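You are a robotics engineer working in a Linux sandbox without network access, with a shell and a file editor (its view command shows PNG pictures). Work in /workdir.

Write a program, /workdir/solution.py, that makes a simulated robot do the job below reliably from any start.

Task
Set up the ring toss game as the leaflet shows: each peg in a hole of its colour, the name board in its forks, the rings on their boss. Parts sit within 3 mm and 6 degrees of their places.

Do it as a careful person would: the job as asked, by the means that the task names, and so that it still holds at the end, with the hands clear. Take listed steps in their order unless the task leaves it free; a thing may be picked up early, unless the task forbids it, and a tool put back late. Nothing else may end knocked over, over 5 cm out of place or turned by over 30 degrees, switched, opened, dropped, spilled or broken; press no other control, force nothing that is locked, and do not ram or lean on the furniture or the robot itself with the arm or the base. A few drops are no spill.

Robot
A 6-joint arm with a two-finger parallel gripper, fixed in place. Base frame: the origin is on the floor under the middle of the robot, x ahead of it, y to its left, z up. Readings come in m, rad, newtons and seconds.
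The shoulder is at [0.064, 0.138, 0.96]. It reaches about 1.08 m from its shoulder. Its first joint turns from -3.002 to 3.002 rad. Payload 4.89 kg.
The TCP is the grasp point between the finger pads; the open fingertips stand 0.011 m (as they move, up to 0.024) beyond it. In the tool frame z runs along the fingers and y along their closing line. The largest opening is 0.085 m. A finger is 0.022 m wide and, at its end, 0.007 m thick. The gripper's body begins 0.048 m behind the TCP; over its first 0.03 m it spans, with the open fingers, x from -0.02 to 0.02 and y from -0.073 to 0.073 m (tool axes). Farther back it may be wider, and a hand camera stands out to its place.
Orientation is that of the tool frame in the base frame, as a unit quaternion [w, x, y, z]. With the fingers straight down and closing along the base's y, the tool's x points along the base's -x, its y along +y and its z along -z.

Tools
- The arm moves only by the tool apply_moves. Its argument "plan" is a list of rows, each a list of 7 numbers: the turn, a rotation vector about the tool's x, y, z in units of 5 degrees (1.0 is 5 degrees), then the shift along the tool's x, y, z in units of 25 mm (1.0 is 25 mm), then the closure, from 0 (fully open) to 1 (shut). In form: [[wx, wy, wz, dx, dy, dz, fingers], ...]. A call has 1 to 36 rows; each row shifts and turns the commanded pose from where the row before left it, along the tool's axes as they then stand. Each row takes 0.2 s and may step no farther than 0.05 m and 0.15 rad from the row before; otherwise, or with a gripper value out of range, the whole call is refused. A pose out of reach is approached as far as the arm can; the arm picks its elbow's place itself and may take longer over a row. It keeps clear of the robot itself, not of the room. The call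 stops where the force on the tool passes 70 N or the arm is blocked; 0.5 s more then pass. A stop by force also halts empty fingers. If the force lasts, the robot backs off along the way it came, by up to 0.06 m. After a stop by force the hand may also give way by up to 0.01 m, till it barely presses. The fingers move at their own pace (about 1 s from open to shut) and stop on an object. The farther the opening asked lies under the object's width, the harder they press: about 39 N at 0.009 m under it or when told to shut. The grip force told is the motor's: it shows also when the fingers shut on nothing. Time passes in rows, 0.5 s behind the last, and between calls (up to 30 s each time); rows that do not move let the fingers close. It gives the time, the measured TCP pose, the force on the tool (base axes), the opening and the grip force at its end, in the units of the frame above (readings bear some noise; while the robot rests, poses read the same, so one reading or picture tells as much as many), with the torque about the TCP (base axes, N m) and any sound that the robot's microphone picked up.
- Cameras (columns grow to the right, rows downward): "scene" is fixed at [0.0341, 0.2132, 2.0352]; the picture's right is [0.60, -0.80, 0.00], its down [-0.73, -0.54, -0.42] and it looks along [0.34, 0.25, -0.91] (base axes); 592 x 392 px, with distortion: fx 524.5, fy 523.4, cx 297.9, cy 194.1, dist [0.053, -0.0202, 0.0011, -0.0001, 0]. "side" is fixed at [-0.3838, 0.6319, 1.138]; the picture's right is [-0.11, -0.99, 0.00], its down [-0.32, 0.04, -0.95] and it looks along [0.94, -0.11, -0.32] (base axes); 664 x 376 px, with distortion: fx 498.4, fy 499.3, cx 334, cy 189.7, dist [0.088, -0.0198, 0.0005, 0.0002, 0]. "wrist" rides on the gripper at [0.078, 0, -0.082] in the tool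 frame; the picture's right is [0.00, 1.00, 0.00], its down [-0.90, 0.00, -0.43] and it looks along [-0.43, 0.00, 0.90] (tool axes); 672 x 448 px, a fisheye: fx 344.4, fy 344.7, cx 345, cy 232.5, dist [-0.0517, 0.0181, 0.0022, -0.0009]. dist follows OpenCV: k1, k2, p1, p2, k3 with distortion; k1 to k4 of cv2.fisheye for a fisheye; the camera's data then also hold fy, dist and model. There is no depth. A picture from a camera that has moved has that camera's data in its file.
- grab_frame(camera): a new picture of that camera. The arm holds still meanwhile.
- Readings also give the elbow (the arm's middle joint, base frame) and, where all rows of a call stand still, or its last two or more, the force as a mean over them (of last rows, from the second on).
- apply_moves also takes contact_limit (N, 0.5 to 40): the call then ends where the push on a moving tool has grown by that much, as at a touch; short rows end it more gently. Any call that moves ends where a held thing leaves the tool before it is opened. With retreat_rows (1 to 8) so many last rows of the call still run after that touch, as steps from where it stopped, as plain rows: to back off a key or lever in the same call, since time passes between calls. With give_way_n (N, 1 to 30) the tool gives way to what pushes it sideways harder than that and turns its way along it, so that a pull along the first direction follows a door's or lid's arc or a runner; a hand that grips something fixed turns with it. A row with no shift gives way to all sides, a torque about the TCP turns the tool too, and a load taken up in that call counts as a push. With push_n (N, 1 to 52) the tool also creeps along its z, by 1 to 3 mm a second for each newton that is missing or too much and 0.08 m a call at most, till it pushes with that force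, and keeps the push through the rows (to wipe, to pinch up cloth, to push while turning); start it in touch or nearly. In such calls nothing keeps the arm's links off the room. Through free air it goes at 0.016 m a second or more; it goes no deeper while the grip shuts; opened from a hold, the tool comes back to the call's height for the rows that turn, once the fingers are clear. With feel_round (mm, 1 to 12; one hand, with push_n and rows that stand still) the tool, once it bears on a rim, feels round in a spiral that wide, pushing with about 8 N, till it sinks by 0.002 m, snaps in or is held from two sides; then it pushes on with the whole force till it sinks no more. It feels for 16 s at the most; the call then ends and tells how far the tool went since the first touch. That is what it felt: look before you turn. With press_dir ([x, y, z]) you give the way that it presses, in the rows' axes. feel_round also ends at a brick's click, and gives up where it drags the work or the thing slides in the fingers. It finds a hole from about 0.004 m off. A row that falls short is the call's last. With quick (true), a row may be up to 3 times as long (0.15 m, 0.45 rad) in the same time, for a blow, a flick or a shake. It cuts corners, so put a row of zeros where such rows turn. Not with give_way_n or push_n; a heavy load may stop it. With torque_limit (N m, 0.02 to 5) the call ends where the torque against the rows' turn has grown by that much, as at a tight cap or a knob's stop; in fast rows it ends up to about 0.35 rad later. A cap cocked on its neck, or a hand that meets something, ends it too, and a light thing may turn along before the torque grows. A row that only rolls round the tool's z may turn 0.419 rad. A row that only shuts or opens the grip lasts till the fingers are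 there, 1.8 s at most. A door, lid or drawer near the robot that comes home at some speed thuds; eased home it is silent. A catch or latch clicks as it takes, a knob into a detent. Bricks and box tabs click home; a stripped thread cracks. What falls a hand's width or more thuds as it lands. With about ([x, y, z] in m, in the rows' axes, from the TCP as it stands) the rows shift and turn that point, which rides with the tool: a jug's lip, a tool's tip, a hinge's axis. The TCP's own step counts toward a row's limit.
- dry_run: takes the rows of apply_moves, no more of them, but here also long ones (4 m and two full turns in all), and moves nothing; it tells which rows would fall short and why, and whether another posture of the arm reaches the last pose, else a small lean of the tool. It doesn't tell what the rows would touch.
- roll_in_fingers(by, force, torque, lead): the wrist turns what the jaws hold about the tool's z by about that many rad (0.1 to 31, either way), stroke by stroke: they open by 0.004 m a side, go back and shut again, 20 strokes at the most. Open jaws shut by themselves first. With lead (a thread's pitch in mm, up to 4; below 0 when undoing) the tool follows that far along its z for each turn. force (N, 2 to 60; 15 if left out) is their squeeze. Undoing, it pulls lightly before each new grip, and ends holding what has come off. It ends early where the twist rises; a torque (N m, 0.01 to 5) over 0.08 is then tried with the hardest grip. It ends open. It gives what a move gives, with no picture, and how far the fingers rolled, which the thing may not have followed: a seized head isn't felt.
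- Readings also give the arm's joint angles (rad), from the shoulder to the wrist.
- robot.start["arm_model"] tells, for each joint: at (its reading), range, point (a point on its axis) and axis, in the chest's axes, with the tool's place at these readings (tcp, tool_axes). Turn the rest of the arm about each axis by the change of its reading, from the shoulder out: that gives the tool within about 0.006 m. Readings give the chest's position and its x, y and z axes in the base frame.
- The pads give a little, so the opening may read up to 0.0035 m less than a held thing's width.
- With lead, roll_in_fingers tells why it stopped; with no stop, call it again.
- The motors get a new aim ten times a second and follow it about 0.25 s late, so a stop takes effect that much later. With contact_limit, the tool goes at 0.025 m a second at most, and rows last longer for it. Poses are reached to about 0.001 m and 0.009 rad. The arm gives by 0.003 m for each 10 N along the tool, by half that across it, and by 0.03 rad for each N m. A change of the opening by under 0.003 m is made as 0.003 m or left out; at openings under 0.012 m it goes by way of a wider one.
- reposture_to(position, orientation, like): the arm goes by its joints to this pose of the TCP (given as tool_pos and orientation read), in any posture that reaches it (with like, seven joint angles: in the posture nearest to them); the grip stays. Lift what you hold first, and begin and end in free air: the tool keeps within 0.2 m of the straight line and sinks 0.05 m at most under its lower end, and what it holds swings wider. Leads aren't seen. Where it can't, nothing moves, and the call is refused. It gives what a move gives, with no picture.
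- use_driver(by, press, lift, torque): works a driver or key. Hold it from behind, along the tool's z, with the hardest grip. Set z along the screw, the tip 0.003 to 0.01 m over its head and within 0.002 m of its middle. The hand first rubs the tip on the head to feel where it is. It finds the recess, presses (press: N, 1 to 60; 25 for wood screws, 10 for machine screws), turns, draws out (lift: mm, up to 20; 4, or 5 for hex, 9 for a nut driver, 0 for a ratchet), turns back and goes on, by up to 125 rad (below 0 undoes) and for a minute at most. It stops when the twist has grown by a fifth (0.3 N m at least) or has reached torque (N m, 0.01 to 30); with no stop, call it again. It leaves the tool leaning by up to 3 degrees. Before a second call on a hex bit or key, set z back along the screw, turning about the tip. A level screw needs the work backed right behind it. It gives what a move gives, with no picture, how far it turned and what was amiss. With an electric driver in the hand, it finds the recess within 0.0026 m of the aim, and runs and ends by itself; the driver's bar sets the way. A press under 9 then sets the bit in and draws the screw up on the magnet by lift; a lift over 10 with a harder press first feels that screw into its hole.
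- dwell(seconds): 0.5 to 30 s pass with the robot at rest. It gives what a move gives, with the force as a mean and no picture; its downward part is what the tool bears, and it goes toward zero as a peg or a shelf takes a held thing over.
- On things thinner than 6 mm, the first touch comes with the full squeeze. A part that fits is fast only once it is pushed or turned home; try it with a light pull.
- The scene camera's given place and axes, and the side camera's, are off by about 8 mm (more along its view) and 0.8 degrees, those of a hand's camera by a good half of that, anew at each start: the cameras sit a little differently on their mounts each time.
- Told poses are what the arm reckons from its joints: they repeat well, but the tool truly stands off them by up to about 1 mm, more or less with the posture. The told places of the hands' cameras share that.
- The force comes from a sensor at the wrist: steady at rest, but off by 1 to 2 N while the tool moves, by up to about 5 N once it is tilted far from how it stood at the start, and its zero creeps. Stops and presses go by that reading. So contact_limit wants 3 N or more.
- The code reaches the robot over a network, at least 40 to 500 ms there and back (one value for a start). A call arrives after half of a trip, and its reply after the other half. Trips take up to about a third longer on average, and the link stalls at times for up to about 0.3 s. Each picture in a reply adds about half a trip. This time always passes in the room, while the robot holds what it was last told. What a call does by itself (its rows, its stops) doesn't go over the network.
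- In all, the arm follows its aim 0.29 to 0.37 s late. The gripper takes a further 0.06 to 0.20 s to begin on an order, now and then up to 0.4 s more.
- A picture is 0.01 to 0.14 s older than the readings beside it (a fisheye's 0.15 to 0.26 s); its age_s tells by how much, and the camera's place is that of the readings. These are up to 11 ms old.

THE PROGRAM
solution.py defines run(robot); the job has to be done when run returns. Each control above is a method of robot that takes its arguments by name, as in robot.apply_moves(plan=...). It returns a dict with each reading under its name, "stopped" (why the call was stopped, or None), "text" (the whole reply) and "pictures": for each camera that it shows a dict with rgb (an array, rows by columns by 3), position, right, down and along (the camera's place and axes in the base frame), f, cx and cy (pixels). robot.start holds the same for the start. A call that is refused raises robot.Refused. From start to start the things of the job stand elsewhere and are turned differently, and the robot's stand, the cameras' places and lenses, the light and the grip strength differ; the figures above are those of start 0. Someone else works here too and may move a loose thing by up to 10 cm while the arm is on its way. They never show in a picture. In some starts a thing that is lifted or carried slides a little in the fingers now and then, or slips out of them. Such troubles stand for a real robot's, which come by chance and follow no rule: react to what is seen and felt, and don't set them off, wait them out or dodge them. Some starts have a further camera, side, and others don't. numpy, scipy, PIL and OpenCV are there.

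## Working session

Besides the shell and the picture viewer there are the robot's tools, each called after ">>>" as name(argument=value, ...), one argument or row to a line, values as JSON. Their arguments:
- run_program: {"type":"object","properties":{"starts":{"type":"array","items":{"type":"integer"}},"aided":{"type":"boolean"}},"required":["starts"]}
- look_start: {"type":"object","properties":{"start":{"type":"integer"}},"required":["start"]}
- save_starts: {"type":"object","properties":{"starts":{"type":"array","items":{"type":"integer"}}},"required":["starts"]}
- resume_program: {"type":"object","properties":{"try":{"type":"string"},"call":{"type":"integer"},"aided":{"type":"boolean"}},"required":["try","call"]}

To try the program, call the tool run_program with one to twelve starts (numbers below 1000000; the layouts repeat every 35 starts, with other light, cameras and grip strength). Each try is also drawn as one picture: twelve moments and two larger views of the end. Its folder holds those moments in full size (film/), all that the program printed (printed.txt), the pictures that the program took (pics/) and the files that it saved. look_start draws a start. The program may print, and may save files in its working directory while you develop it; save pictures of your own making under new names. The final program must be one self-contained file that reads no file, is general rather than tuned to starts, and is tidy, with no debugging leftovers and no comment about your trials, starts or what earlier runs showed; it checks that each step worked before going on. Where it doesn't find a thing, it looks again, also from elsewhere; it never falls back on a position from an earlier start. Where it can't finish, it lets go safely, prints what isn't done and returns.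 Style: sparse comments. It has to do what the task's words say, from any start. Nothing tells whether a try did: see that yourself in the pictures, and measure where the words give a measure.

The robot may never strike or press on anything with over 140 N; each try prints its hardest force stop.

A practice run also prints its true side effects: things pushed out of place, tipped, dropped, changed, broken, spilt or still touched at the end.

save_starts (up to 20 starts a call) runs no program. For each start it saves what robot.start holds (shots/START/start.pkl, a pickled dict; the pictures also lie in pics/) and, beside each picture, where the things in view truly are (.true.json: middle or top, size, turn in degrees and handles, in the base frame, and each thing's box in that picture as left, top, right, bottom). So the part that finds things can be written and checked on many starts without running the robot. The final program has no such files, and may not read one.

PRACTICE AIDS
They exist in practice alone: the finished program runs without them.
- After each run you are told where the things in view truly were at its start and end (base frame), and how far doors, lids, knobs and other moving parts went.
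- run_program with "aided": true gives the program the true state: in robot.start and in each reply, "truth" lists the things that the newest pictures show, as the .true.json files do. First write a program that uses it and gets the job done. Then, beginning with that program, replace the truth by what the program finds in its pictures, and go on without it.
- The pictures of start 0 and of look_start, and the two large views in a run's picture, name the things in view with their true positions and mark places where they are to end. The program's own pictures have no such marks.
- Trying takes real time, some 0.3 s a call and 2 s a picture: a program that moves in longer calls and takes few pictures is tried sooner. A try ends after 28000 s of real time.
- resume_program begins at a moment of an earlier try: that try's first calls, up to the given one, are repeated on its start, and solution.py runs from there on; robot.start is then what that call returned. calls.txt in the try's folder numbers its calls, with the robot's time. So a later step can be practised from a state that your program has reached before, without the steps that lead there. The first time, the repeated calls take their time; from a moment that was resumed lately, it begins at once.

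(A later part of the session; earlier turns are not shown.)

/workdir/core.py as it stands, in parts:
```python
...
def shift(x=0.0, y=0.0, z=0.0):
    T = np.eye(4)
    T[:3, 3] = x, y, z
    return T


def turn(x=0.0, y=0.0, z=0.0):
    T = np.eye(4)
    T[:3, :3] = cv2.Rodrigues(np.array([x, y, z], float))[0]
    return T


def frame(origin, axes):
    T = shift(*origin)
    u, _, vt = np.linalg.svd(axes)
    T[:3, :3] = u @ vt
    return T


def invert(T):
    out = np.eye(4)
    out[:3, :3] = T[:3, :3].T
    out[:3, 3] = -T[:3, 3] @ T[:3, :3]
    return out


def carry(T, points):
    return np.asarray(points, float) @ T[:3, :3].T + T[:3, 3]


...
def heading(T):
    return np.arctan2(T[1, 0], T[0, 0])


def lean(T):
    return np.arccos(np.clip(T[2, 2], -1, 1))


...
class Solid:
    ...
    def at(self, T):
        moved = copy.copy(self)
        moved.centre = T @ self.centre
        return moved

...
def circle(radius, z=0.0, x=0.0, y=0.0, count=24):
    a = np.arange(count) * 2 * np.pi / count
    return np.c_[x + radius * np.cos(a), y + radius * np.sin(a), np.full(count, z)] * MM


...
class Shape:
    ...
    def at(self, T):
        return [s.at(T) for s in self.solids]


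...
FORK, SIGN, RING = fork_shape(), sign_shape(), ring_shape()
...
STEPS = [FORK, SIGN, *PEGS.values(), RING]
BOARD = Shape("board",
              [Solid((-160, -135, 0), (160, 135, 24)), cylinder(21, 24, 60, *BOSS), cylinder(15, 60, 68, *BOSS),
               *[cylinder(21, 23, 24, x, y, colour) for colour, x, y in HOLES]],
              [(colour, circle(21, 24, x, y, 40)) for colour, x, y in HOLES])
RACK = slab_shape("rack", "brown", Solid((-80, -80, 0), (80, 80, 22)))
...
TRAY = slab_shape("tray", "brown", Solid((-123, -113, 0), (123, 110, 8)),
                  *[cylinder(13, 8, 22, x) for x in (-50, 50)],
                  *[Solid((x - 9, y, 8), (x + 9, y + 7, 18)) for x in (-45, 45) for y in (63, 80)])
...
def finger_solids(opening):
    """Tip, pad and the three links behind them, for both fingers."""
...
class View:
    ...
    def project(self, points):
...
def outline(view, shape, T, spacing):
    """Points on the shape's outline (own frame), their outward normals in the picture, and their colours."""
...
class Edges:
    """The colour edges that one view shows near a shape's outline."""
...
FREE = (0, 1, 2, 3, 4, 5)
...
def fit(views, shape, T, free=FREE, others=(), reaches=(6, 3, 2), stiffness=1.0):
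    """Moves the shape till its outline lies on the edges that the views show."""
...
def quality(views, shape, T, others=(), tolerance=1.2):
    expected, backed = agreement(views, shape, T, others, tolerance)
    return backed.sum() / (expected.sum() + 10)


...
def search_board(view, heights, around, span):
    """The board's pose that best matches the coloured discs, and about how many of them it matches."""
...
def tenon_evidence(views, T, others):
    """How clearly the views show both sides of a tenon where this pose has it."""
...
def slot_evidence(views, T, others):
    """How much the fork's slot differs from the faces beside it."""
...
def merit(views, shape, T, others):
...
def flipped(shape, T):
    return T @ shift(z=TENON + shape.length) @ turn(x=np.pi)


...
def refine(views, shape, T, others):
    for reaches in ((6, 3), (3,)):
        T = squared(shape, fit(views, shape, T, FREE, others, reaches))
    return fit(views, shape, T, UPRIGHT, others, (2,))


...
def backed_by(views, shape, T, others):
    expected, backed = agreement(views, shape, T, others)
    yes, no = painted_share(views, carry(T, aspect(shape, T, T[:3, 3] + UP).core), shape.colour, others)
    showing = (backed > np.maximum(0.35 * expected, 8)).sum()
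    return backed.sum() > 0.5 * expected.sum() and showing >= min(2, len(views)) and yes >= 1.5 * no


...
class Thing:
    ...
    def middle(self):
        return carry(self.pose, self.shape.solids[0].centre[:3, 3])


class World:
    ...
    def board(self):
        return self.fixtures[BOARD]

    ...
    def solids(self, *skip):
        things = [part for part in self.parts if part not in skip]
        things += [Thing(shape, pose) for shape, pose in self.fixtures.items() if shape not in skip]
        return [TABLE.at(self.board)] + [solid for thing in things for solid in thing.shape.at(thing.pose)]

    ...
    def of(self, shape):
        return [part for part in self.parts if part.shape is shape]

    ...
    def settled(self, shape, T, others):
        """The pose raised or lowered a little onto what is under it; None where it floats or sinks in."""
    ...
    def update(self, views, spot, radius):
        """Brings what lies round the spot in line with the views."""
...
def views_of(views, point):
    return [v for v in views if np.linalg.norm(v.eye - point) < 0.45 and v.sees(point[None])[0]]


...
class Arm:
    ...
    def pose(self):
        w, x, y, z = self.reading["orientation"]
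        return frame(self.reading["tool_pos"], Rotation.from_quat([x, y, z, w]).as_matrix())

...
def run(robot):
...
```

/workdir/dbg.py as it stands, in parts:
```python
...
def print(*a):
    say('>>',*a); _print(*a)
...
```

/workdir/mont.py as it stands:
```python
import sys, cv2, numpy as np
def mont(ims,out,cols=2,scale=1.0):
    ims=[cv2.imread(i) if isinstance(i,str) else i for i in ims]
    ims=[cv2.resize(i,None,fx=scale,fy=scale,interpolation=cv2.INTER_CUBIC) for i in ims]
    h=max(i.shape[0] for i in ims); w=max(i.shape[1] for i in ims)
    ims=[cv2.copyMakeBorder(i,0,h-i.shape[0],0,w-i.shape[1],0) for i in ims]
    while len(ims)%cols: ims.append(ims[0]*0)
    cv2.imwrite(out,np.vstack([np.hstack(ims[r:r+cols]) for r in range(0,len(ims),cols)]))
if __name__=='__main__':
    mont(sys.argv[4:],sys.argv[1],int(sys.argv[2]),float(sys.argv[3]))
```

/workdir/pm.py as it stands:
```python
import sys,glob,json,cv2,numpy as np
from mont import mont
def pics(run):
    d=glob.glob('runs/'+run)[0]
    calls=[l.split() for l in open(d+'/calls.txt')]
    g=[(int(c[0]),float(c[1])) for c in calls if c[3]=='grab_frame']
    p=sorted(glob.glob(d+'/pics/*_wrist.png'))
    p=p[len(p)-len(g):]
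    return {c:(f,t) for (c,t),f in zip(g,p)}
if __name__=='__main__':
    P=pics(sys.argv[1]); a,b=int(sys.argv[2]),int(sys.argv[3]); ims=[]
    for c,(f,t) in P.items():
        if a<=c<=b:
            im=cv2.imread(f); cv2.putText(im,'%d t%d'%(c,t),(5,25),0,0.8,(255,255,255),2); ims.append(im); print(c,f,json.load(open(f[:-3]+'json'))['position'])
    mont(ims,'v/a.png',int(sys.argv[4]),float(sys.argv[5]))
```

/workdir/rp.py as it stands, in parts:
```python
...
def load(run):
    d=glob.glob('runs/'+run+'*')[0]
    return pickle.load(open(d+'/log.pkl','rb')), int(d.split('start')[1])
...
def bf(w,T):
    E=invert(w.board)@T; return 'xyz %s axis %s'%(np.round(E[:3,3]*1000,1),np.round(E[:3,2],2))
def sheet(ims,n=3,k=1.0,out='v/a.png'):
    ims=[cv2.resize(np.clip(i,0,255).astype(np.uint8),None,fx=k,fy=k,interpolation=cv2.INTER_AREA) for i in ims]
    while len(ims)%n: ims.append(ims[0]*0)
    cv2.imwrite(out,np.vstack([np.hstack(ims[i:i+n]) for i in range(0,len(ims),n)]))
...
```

View /workdir/runs/026_start1014/film.png

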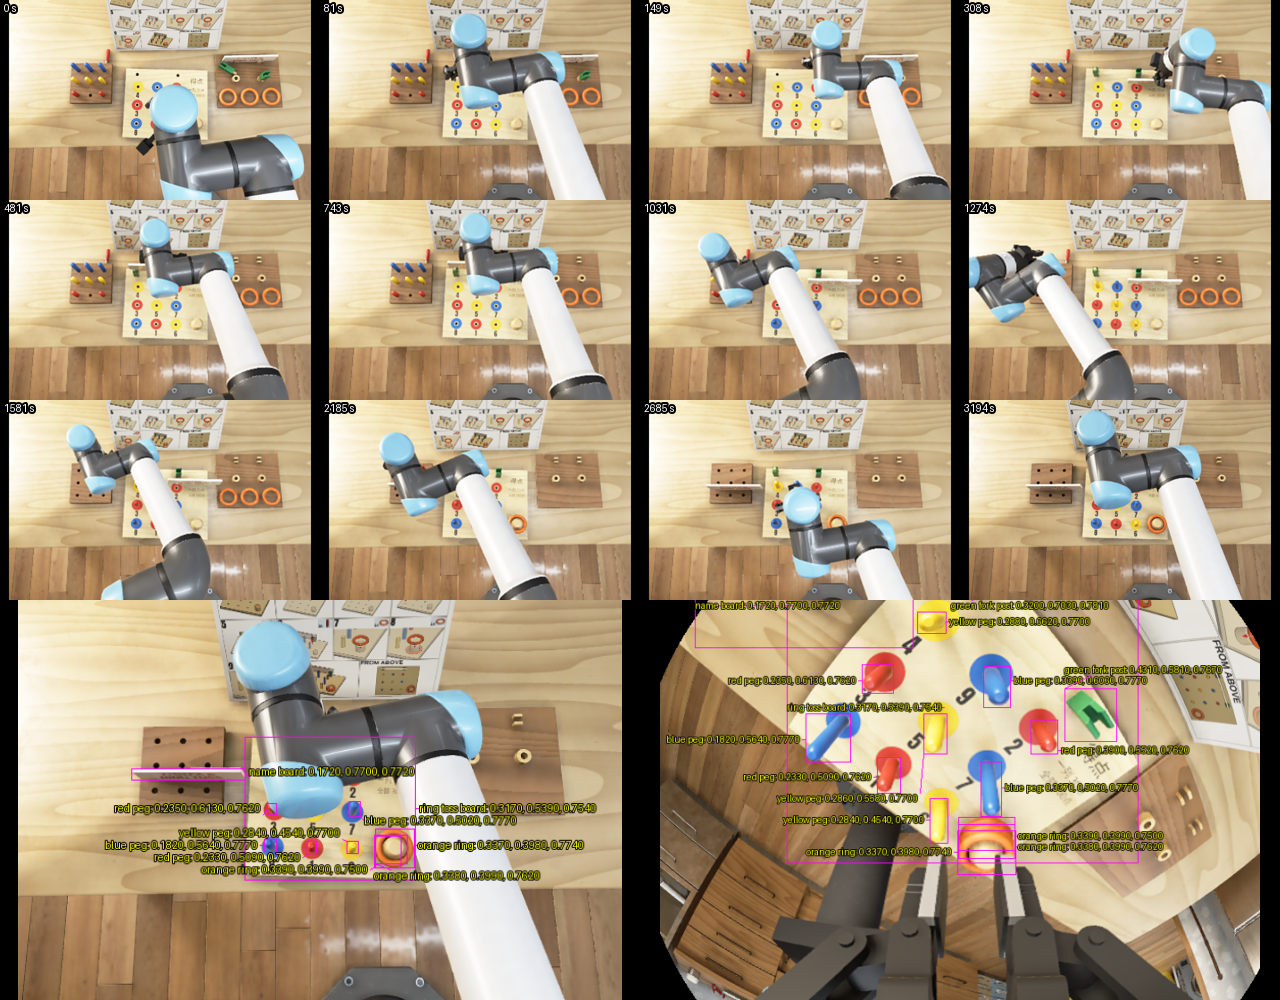

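```bash
cd /workdir && python pm.py 026_start1014 56 88 4 0.7
```

```text
56 runs/026_start1014/pics/073_wrist.png [0.6647, 0.4208, 0.9294]
58 runs/026_start1014/pics/076_wrist.png [0.5858, 0.2854, 0.8827]
60 runs/026_start1014/pics/078_wrist.png [0.5076, 0.4202, 0.9282]
62 runs/026_start1014/pics/081_wrist.png [0.5871, 0.556, 0.9287]
65 runs/026_start1014/pics/084_wrist.png [0.5962, 0.4115, 0.9652]
68 runs/026_start1014/pics/088_wrist.png [0.5955, 0.4125, 0.8626]
72 runs/026_start1014/pics/092_wrist.png [0.5957, 0.4121, 0.9476]
75 runs/026_start1014/pics/096_wrist.png [0.4049, 0.6083, 0.8847]
82 runs/026_start1014/pics/1001_wrist.png [0.03, 0.5916, 0.9382]
84 runs/026_start1014/pics/1003_wrist.png [0.0184, 0.7944, 1.0214]
86 runs/026_start1014/pics/1006_wrist.png [0.2238, 0.6924, 0.9691]
88 runs/026_start1014/pics/1008_wrist.png [0.0882, 0.7708, 0.9687]
```

View /workdir/v/a.png

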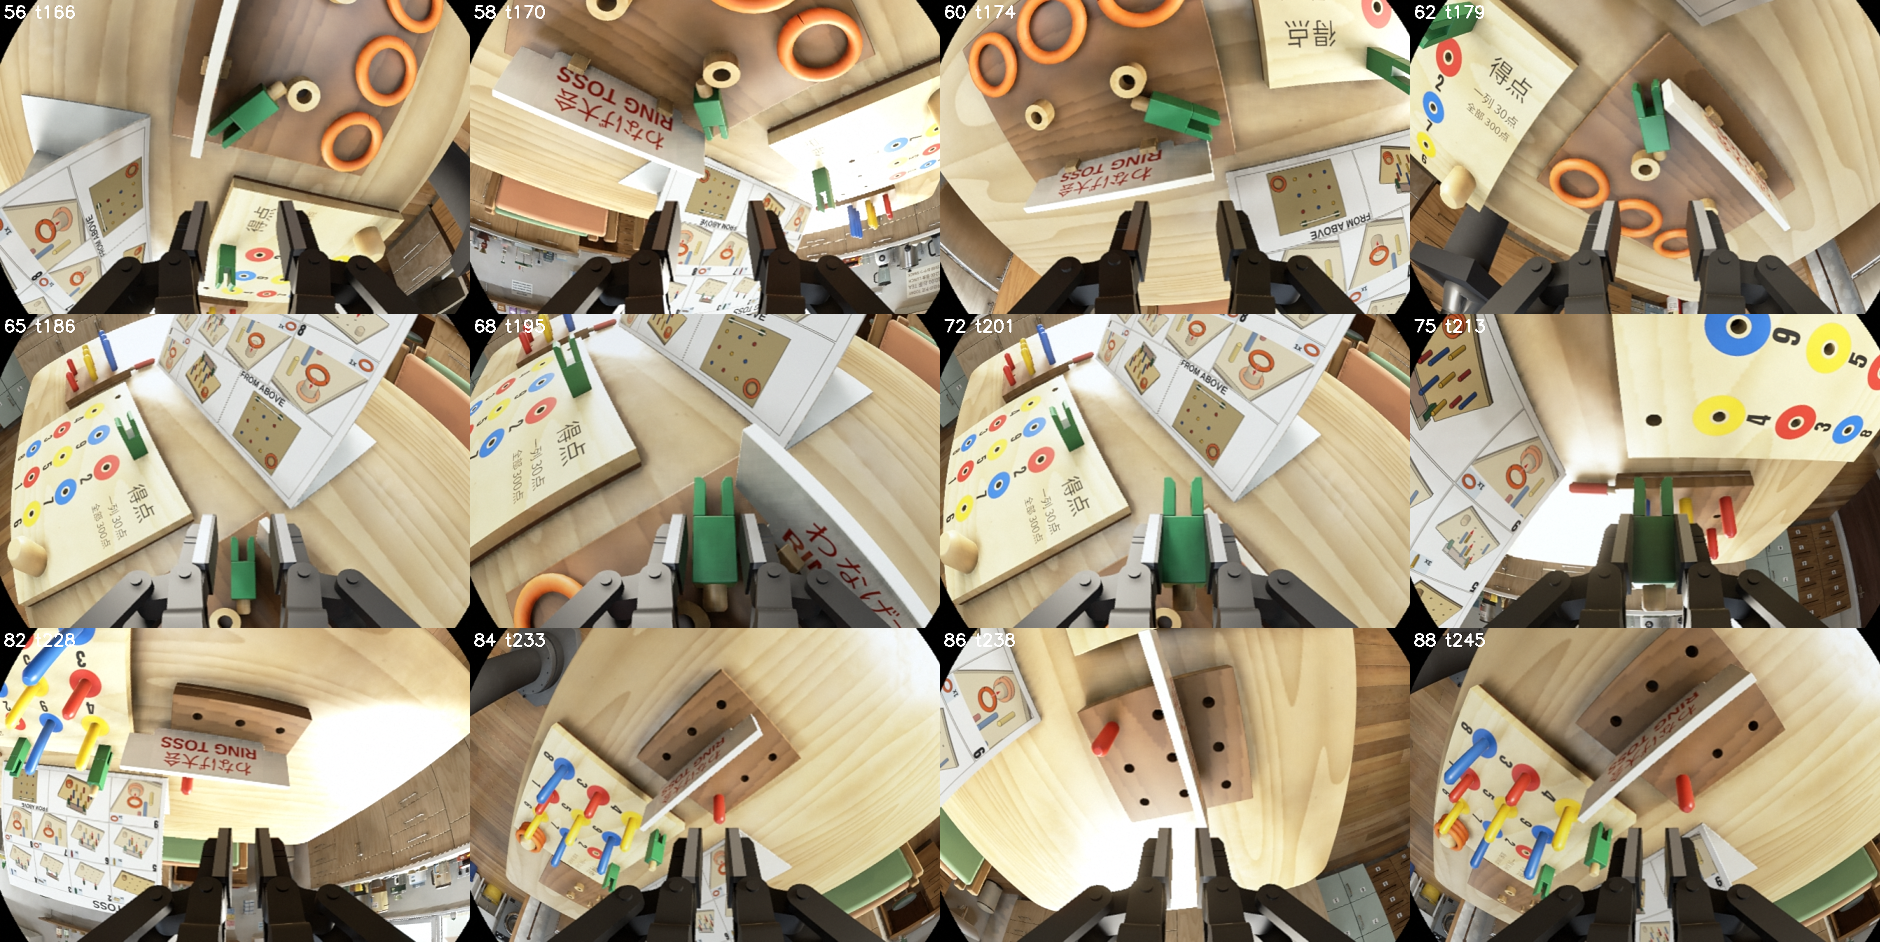

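```bash
cd /workdir && sed -i "s|p=sorted(glob.glob(d+'/pics/\*_wrist.png'))|p=sorted(glob.glob(d+'/pics/*_wrist.png'),key=lambda f:int(f.split('/')[-1].split('_')[0]))|" pm.py && python pm.py 026_start1014 72 106 3 0.9
```

```text
72 runs/026_start1014/pics/092_wrist.png [0.5957, 0.4121, 0.9476]
75 runs/026_start1014/pics/096_wrist.png [0.4049, 0.6083, 0.8847]
82 runs/026_start1014/pics/104_wrist.png [0.4329, 0.5396, 1.0051]
84 runs/026_start1014/pics/107_wrist.png [0.2579, 0.6398, 1.0048]
86 runs/026_start1014/pics/109_wrist.png [0.3742, 0.8132, 0.9688]
88 runs/026_start1014/pics/112_wrist.png [0.5886, 0.3837, 0.9546]
90 runs/026_start1014/pics/114_wrist.png [0.6672, 0.5184, 0.9542]
93 runs/026_start1014/pics/118_wrist.png [0.7218, 0.3741, 0.9425]
96 runs/026_start1014/pics/121_wrist.png [0.7225, 0.3737, 0.8485]
100 runs/026_start1014/pics/126_wrist.png [0.7225, 0.3738, 0.8832]
102 runs/026_start1014/pics/128_wrist.png [0.4279, 0.584, 0.9542]
106 runs/026_start1014/pics/132_wrist.png [0.4277, 0.5841, 0.9265]
```

View /workdir/v/a.png

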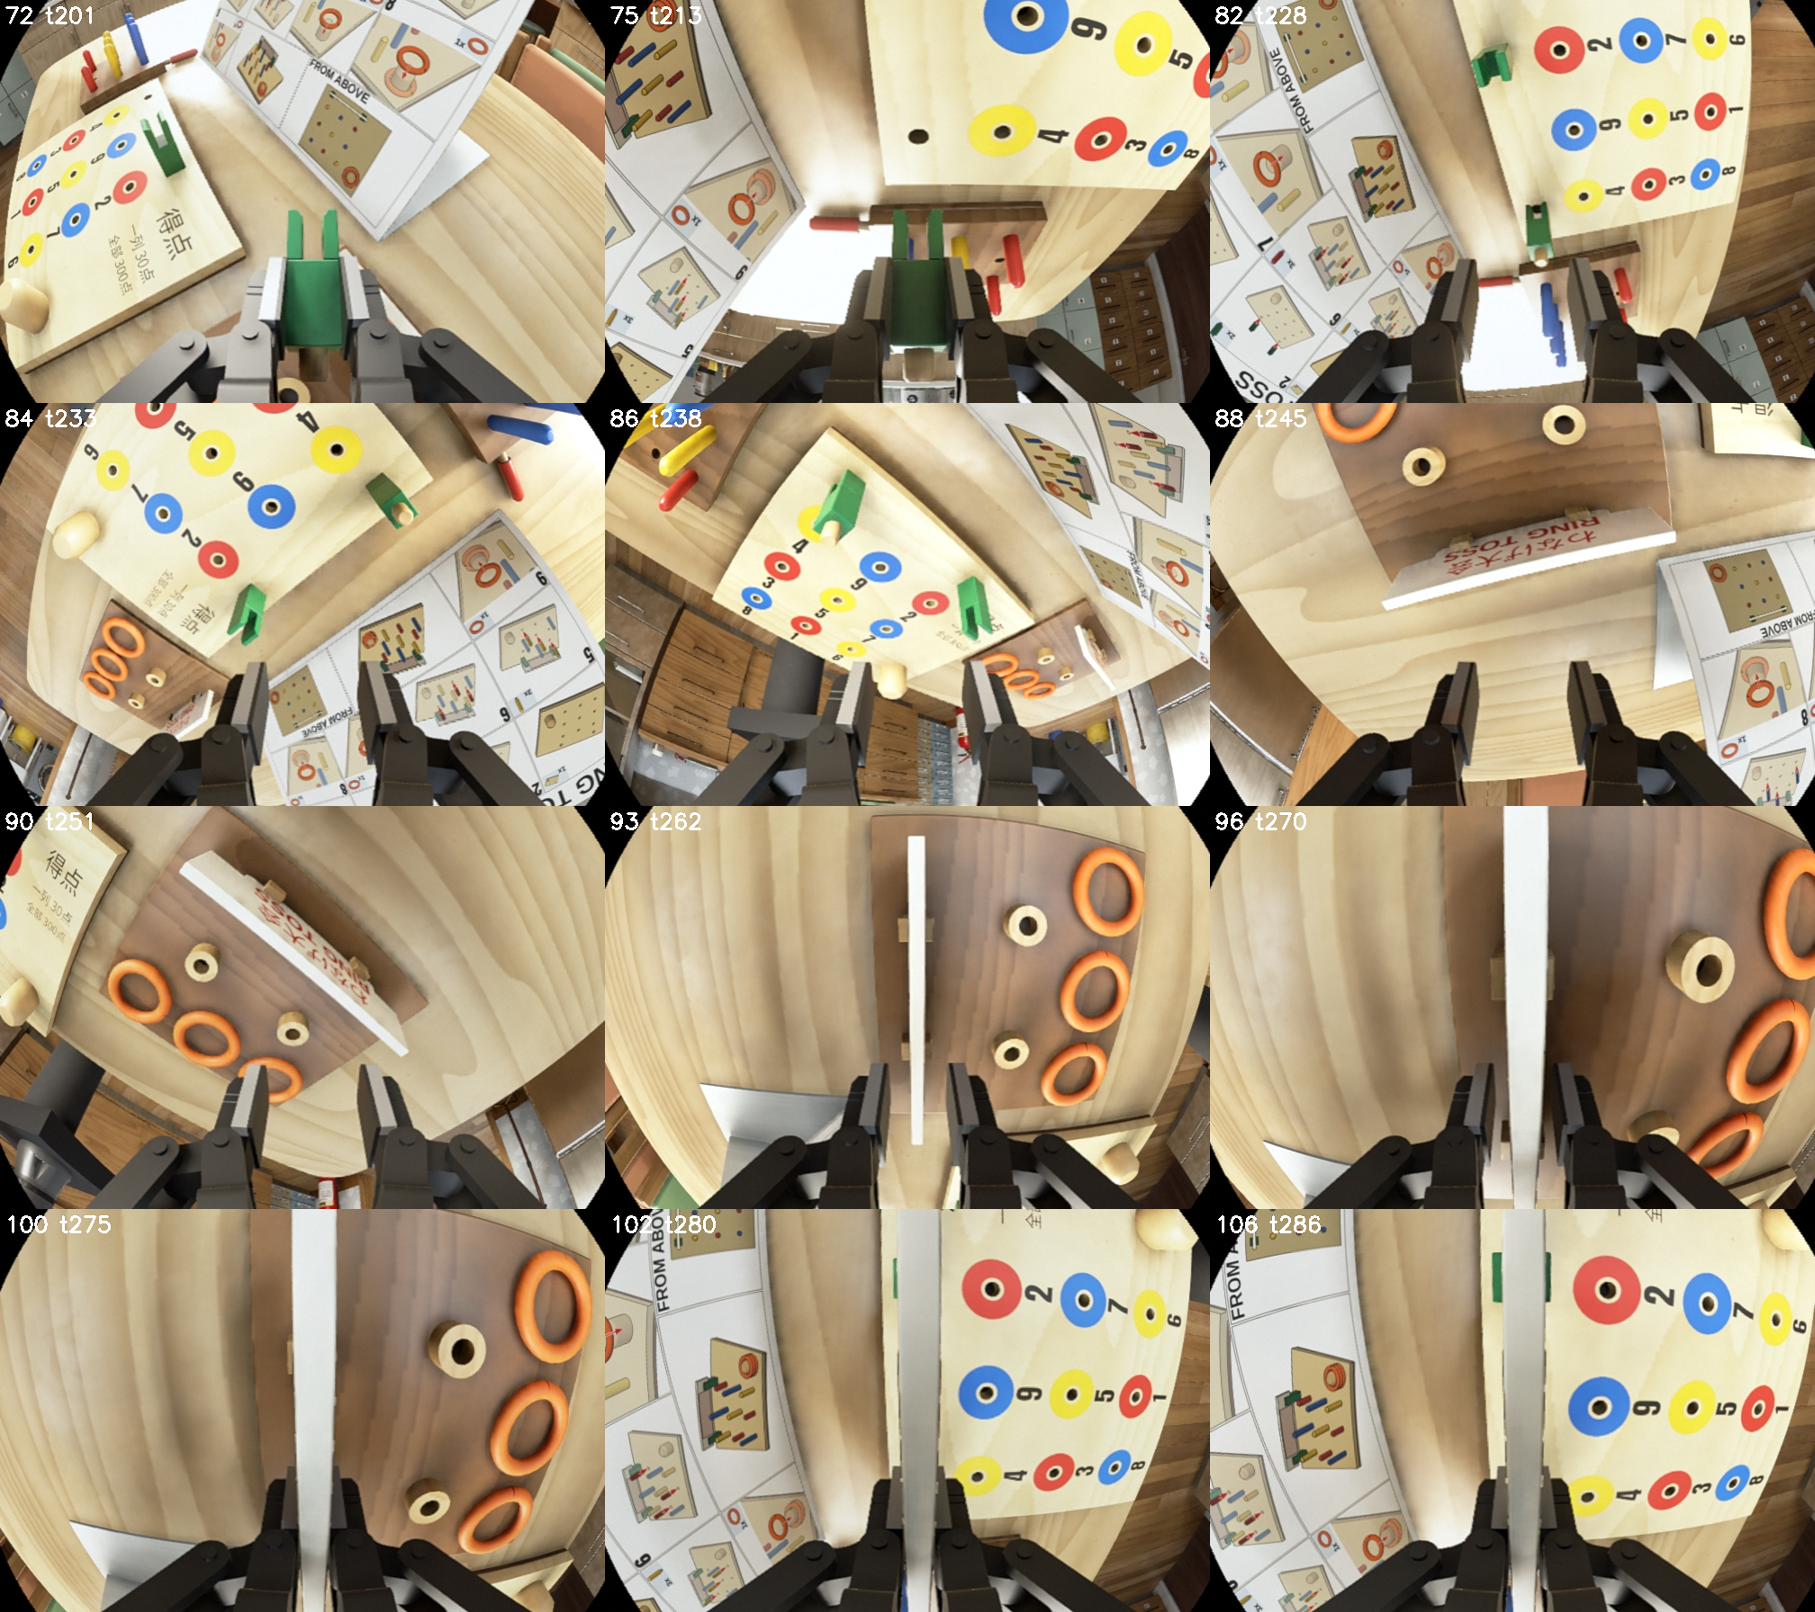

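```bash
cd /workdir && export OMP_NUM_THREADS=1 && cat > replay.py <<'EOF'
from rp import *
import json, pm
def load_pic(f):
    p=json.load(open(f[:-3]+'json')); p['rgb']=cv2.imread(f)[...,::-1].copy(); return p
CAM=frame((0.078,0,-0.082),np.c_[(0,1,0),(-0.902,0,-0.431),(-0.431,0,0.902)])
class Tape:
    def __init__(s,run):
        s.P=pm.pics(run); s.mount=np.eye(4); s.calls=sorted(s.P)
    def view(s,c,width=0.03):
        p=load_pic(s.P[c][0]); v=View(p,s.mount); v.tool=v.told@invert(CAM)
        v.hand=[x.at(v.tool) for x in finger_solids(width)]; return v
    def calibrate(s):
        v=s.view(s.calls[0],0.085); _,board=search_board(v,np.arange(0.66,0.8,0.02),(0.35,0.57),0.33); sg=[]
        for c in s.calls[1:7]:
            v=s.view(c,0.085); sc,r=search_board(v,board[2,3]+np.arange(-0.07,0.08,0.02)*0.3,board[:2,3],0.33)
            if sc>2.5:
                r=fit([v],BOARD,r,FREE,(),(10,5,2),0.01); sg.append(Edges(v,BOARD,r,2)); board=shift(*r[:3,3])@turn(z=heading(r))
        s.mount,board,err=calibrate(sg,board); s.world=World(board); return err
    def survey(s):
        w=s.world
        for k,x in enumerate((0.3,-0.28)):
            w.update([s.view(c,0.085) for c in s.calls[7+4*k:11+4*k]],carry(w.board,(x,0.04,0.03)),0.2)
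EOF
cat > t52.py <<'EOF'
from replay import *
t=Tape('026_start1014'); print(t.calls[:30]); print(t.calibrate()); t.survey(); w=t.world
for p in w.of(FORK): print(bf(w,p.pose))
pickle.dump((t.mount,{k.name:v for k,v in w.fixtures.items()},[(p.shape.name,p.pose) for p in w.parts]),open('w1014.pkl','wb'))
part=max(w.of(FORK),key=lambda p:lean(p.pose)); other=[p for p in w.of(FORK) if p is not part][0]
def table(views):
    others=w.solids(part)
    for fl in (0,1):
        for a in (0,np.pi/2):
            T=(flipped(FORK,part.pose) if fl else part.pose)@turn(z=a); T=refine(views,FORK,T,others)
            print(fl,round(a,1),bf(w,T),'q %.2f slot %.2f tenon %.2f merit %.2f'%(quality(views,FORK,T,others,.6),slot_evidence(views,T,others),tenon_evidence(views,T,others),merit(views,FORK,T,others)),backed_by(views,FORK,T,others),w.settled(FORK,T,others) is not None)
table(views_of([t.view(c,0.085) for c in t.calls[7:11]],part.middle))
other.pose=w.board@FORK.places[1]
vs=[t.view(c,0.038) for c in (56,58,60,62)]
table(vs)
w.update(vs,part.middle,0.02)
for p in w.of(FORK): print(bf(w,p.pose))
EOF
python t52.py
```

```text
[2, 4, 6, 8, 10, 12, 14, 17, 19, 21, 23, 26, 28, 30, 32, 35, 37, 40, 43, 47, 49, 56, 58, 60, 62, 65, 68, 72, 75, 82]
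0.3930486003111762
xyz [372.  111.1   8. ] axis [0. 0. 1.]
xyz [274.1 125.8  18. ] axis [-0.85  0.53  0.  ]
0 0 xyz [274.1 125.8  17.7] axis [-0.85  0.53  0.  ] q 0.54 slot 0.56 tenon 0.78 merit 0.78 True True
0 1.6 xyz [274.  125.6  16.9] axis [-0.84  0.54  0.  ] q 0.53 slot 0.01 tenon 0.78 merit 0.69 True True
1 0 xyz [198.7 173.   17.1] axis [ 0.85 -0.53  0.  ] q 0.61 slot 0.60 tenon 0.19 merit 0.74 True True
1 1.6 xyz [198.9 173.2  16.9] axis [ 0.84 -0.54  0.  ] q 0.49 slot 0.20 tenon 0.17 merit 0.56 True True
0 0 xyz [274.  125.2  17.5] axis [-0.84  0.54  0.  ] q 0.49 slot 0.66 tenon 0.76 merit 0.75 True True
0 1.6 xyz [274.1 125.6  18.2] axis [-0.85  0.53  0.  ] q 0.42 slot 0.09 tenon 0.76 merit 0.58 True True
1 0 xyz [198.9 173.2  17.5] axis [ 0.84 -0.54  0.  ] q 0.44 slot 0.64 tenon 0.36 merit 0.61 True True
1 1.6 xyz [198.4 172.6  18.3] axis [ 0.85 -0.53  0.  ] q 0.47 slot 0.30 tenon 0.32 merit 0.57 True True
xyz [ 45. 112.  10.] axis [0. 0. 1.]
xyz [274.  125.2  18. ] axis [-0.84  0.54  0.  ]
```

```bash
cd /workdir && export OMP_NUM_THREADS=1 && ls runs | sed 's/_start.*//' | uniq -c | tr '\n' ' '; cat > t53.py <<'EOF'
from replay import *
import os
def cases(run):
    t=Tape(run); s=int(run.split('start')[1]); err=t.calibrate()
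    if err>0.8: return []
    t.survey(); w=t.world; out=[]
    st=(t.mount,{k.name:v for k,v in w.fixtures.items()},[(p.shape.name,p.pose) for p in w.parts])
    truth=tr.truth(s%35)
    for i,p in enumerate(w.parts):
        if not p.shape.length or lean(p.pose)<0.5: continue
        cs=[np.array(x['centre']) for x in truth if p.shape.name in x['name']]
        d=[min(np.linalg.norm(carry(T,(0,0,p.shape.length/2))-c) for c in cs) for T in (p.pose,flipped(p.shape,p.pose))]
        if min(d)>0.006: print(run,'no truth',p.shape.name,np.round(d,3)); continue
        T=p.pose if d[0]<d[1] else flipped(p.shape,p.pose)
        if d[1]<d[0]: print(run,'SURVEY FLIP',p.shape.name)
        k=0 if carry(invert(w.board),p.middle)[0]>0 else 1
        out.append((run,st,i,T,t.calls[7+4*k:11+4*k],0.085))
        hit=[]
        for c in t.calls[15:]:
            j=json.load(open(t.P[c][0][:-3]+'json')); j['rgb']=np.zeros((2,2,3)); v=View(j,t.mount)
            ok=np.linalg.norm(v.project(p.middle[None])[0]-(j['cx'],j['cy']-0.2*j['f']))<22 and 0.18<np.linalg.norm(v.eye-p.middle)<0.42
            hit=hit+[c] if ok else []
            if len(hit)==4: out.append((run,st,i,T,hit,0.04)); break
    return out
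runs=[r for r in sorted(os.listdir('runs')) if r[:3] in ('014','024','025','026')][int(sys.argv[1])::2]
out=[]
for r in runs:
    try: out+=cases(r)
    except Exception as e: print(r,'ERR',repr(e))
pickle.dump(out,open('flip%s.pkl'%sys.argv[1],'wb')); print(len(out))
EOF
(timeout 570 python t53.py 0 > d0.txt 2>&1 &); timeout 570 python t53.py 1 > d1.txt 2>&1; sleep 5; cat d0.txt d1.txt
```

```text
      1 003       1 004       1 005       8 006       1 007       1 008       1 009       1 010       2 011       2 012       8 013       8 014       1 015       8 016       6 017       2 018       1 019       4 020       2 021       1 022       1 023      12 024      12 025      12 026 44
54
```

```bash
cd /workdir && export OMP_NUM_THREADS=1 && cat > flips.py <<'EOF'
from replay import *
C=pickle.load(open('flip0.pkl','rb'))+pickle.load(open('flip1.pkl','rb'))
def case(c):
    run,(mount,fix,parts),i,T,calls,width=c
    t=Tape(run); t.mount=mount; w=World(fix['board']); w.fixtures={SH[k]:v for k,v in fix.items()}; w.located={RACK,TRAY}
    w.parts=[Thing(SH[n],P) for n,P in parts]; part=w.parts[i]; part.pose=T
    if width<0.08:   # what has been taken by then
        gone=[p for p in w.parts if p is not part and (STEPS.index(p.shape)<STEPS.index(part.shape) or p.shape is part.shape and lean(p.pose)<.1)]
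        w.parts=[p for p in w.parts if p not in gone]
    return w,part,views_of([t.view(k,width) for k in calls],part.middle)
EOF
cat > t54.py <<'EOF'
from flips import *
rows=[]
for n,c in enumerate(C):
    w,part,vs=case(c); sh=part.shape; o=w.solids(part)
    if len(vs)<2: continue
    r=[]
    for fl in (0,1):
        ways=[refine(vs,sh,(flipped(sh,part.pose) if fl else part.pose)@turn(z=a),o) for a in ((0,np.pi/2) if sh is FORK else (0,))]
        T=max(ways,key=lambda T:merit(vs,sh,T,o))
        r.append((merit(vs,sh,T,o),quality(vs,sh,T,o,.6),tenon_evidence(vs,T,o),slot_evidence(vs,T,o) if sh is FORK else 0))
    r=np.array(r); rows.append((sh.name,r[0,0]-r[1,0],n,c[0],c[5],round(np.degrees(lean(part.pose))),r))
for name in ('fork','red peg'):
    R=sorted([r for r in rows if r[0]==name],key=lambda r:r[1]); print(name,len(R),'median %.2f'%np.median([r[1] for r in R]))
    for r in R[:12 if name=='fork' else 8]: print('  %.2f'%r[1],*r[2:6],np.round(r[6][0,1:],2),np.round(r[6][1,1:],2))
EOF
python t54.py
```

```text
fork 10 median 0.12
  0.04 32 026_start1014 0.085 90 [0.54 0.78 0.56] [0.61 0.19 0.6 ]
  0.05 73 025_start1011 0.04 90 [0.64 0.76 0.2 ] [0.66 0.3  0.34]
  0.08 72 025_start1011 0.085 90 [0.56 0.78 0.18] [0.53 0.38 0.36]
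  0.10 12 025_start1000 0.085 90 [0.54 0.78 0.38] [0.53 0.32 0.41]
  0.11 13 025_start1000 0.04 90 [0.63 0.77 0.35] [0.61 0.27 0.41]
  0.13 68 025_start1009 0.085 90 [0.63 0.78 0.52] [0.62 0.25 0.5 ]
  0.14 33 026_start1014 0.04 90 [0.49 0.76 0.66] [0.44 0.36 0.64]
  0.17 69 025_start1009 0.04 90 [0.71 0.67 0.55] [0.7  0.17 0.2 ]
  0.21 62 025_start1007 0.085 90 [0.73 0.73 0.77] [0.62 0.31 0.65]
  0.24 63 025_start1007 0.04 90 [0.66 0.76 0.7 ] [0.56 0.15 0.62]
red peg 88 median 0.23
  0.01 88 026_start1017 0.085 90 [0.61 0.   0.  ] [0.57 0.17 0.  ]
  0.07 36 026_start1016 0.085 90 [0.72 0.4  0.  ] [0.65 0.37 0.  ]
  0.08 2 024_start46 0.085 90 [0.72 0.63 0.  ] [0.63 0.69 0.  ]
  0.09 28 025_start1006 0.085 90 [0.63 0.65 0.  ] [0.62 0.3  0.  ]
  0.10 8 024_start61 0.085 90 [0.59 0.47 0.  ] [0.54 0.22 0.  ]
  0.10 34 026_start1014 0.085 90 [0.58 0.5  0.  ] [0.53 0.24 0.  ]
  0.11 78 026_start1013 0.085 90 [0.71 0.32 0.  ] [0.65 0.07 0.  ]
  0.11 40 026_start1018 0.085 90 [0.61 0.34 0.  ] [0.54 0.11 0.  ]
```

```bash
cd /workdir && export OMP_NUM_THREADS=1 && cat > t55.py <<'EOF'
from flips import *
ims=[]
for n in (32,33,72,73,13):
    w,part,vs=case(C[n]); o=w.solids(part)
    T=max([refine(vs,FORK,part.pose@turn(z=a),o) for a in (0,np.pi/2)],key=lambda T:merit(vs,FORK,T,o))
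    row=[]
    for v in vs:
        c=v.project(carry(T,[(0,0,0.04)]))[0]; k=2.2; M=np.array([[k,0,150-k*c[0]],[0,k,130-k*c[1]]])
        im=cv2.warpAffine(v.rgb[...,::-1].astype(np.uint8),M,(300,260),flags=cv2.INTER_CUBIC)
        p,_,_=outline(v,FORK,T,4)
        for q in v.project(carry(T,p))*k+M[:,2]: cv2.circle(im,tuple(np.rint(q).astype(int)),1,(255,0,255),-1)
        row.append(im)
    ims+=row+[row[0]*0]*(4-len(row))
sheet(ims,4)
EOF
python t55.py
```

```text
(no output)
```

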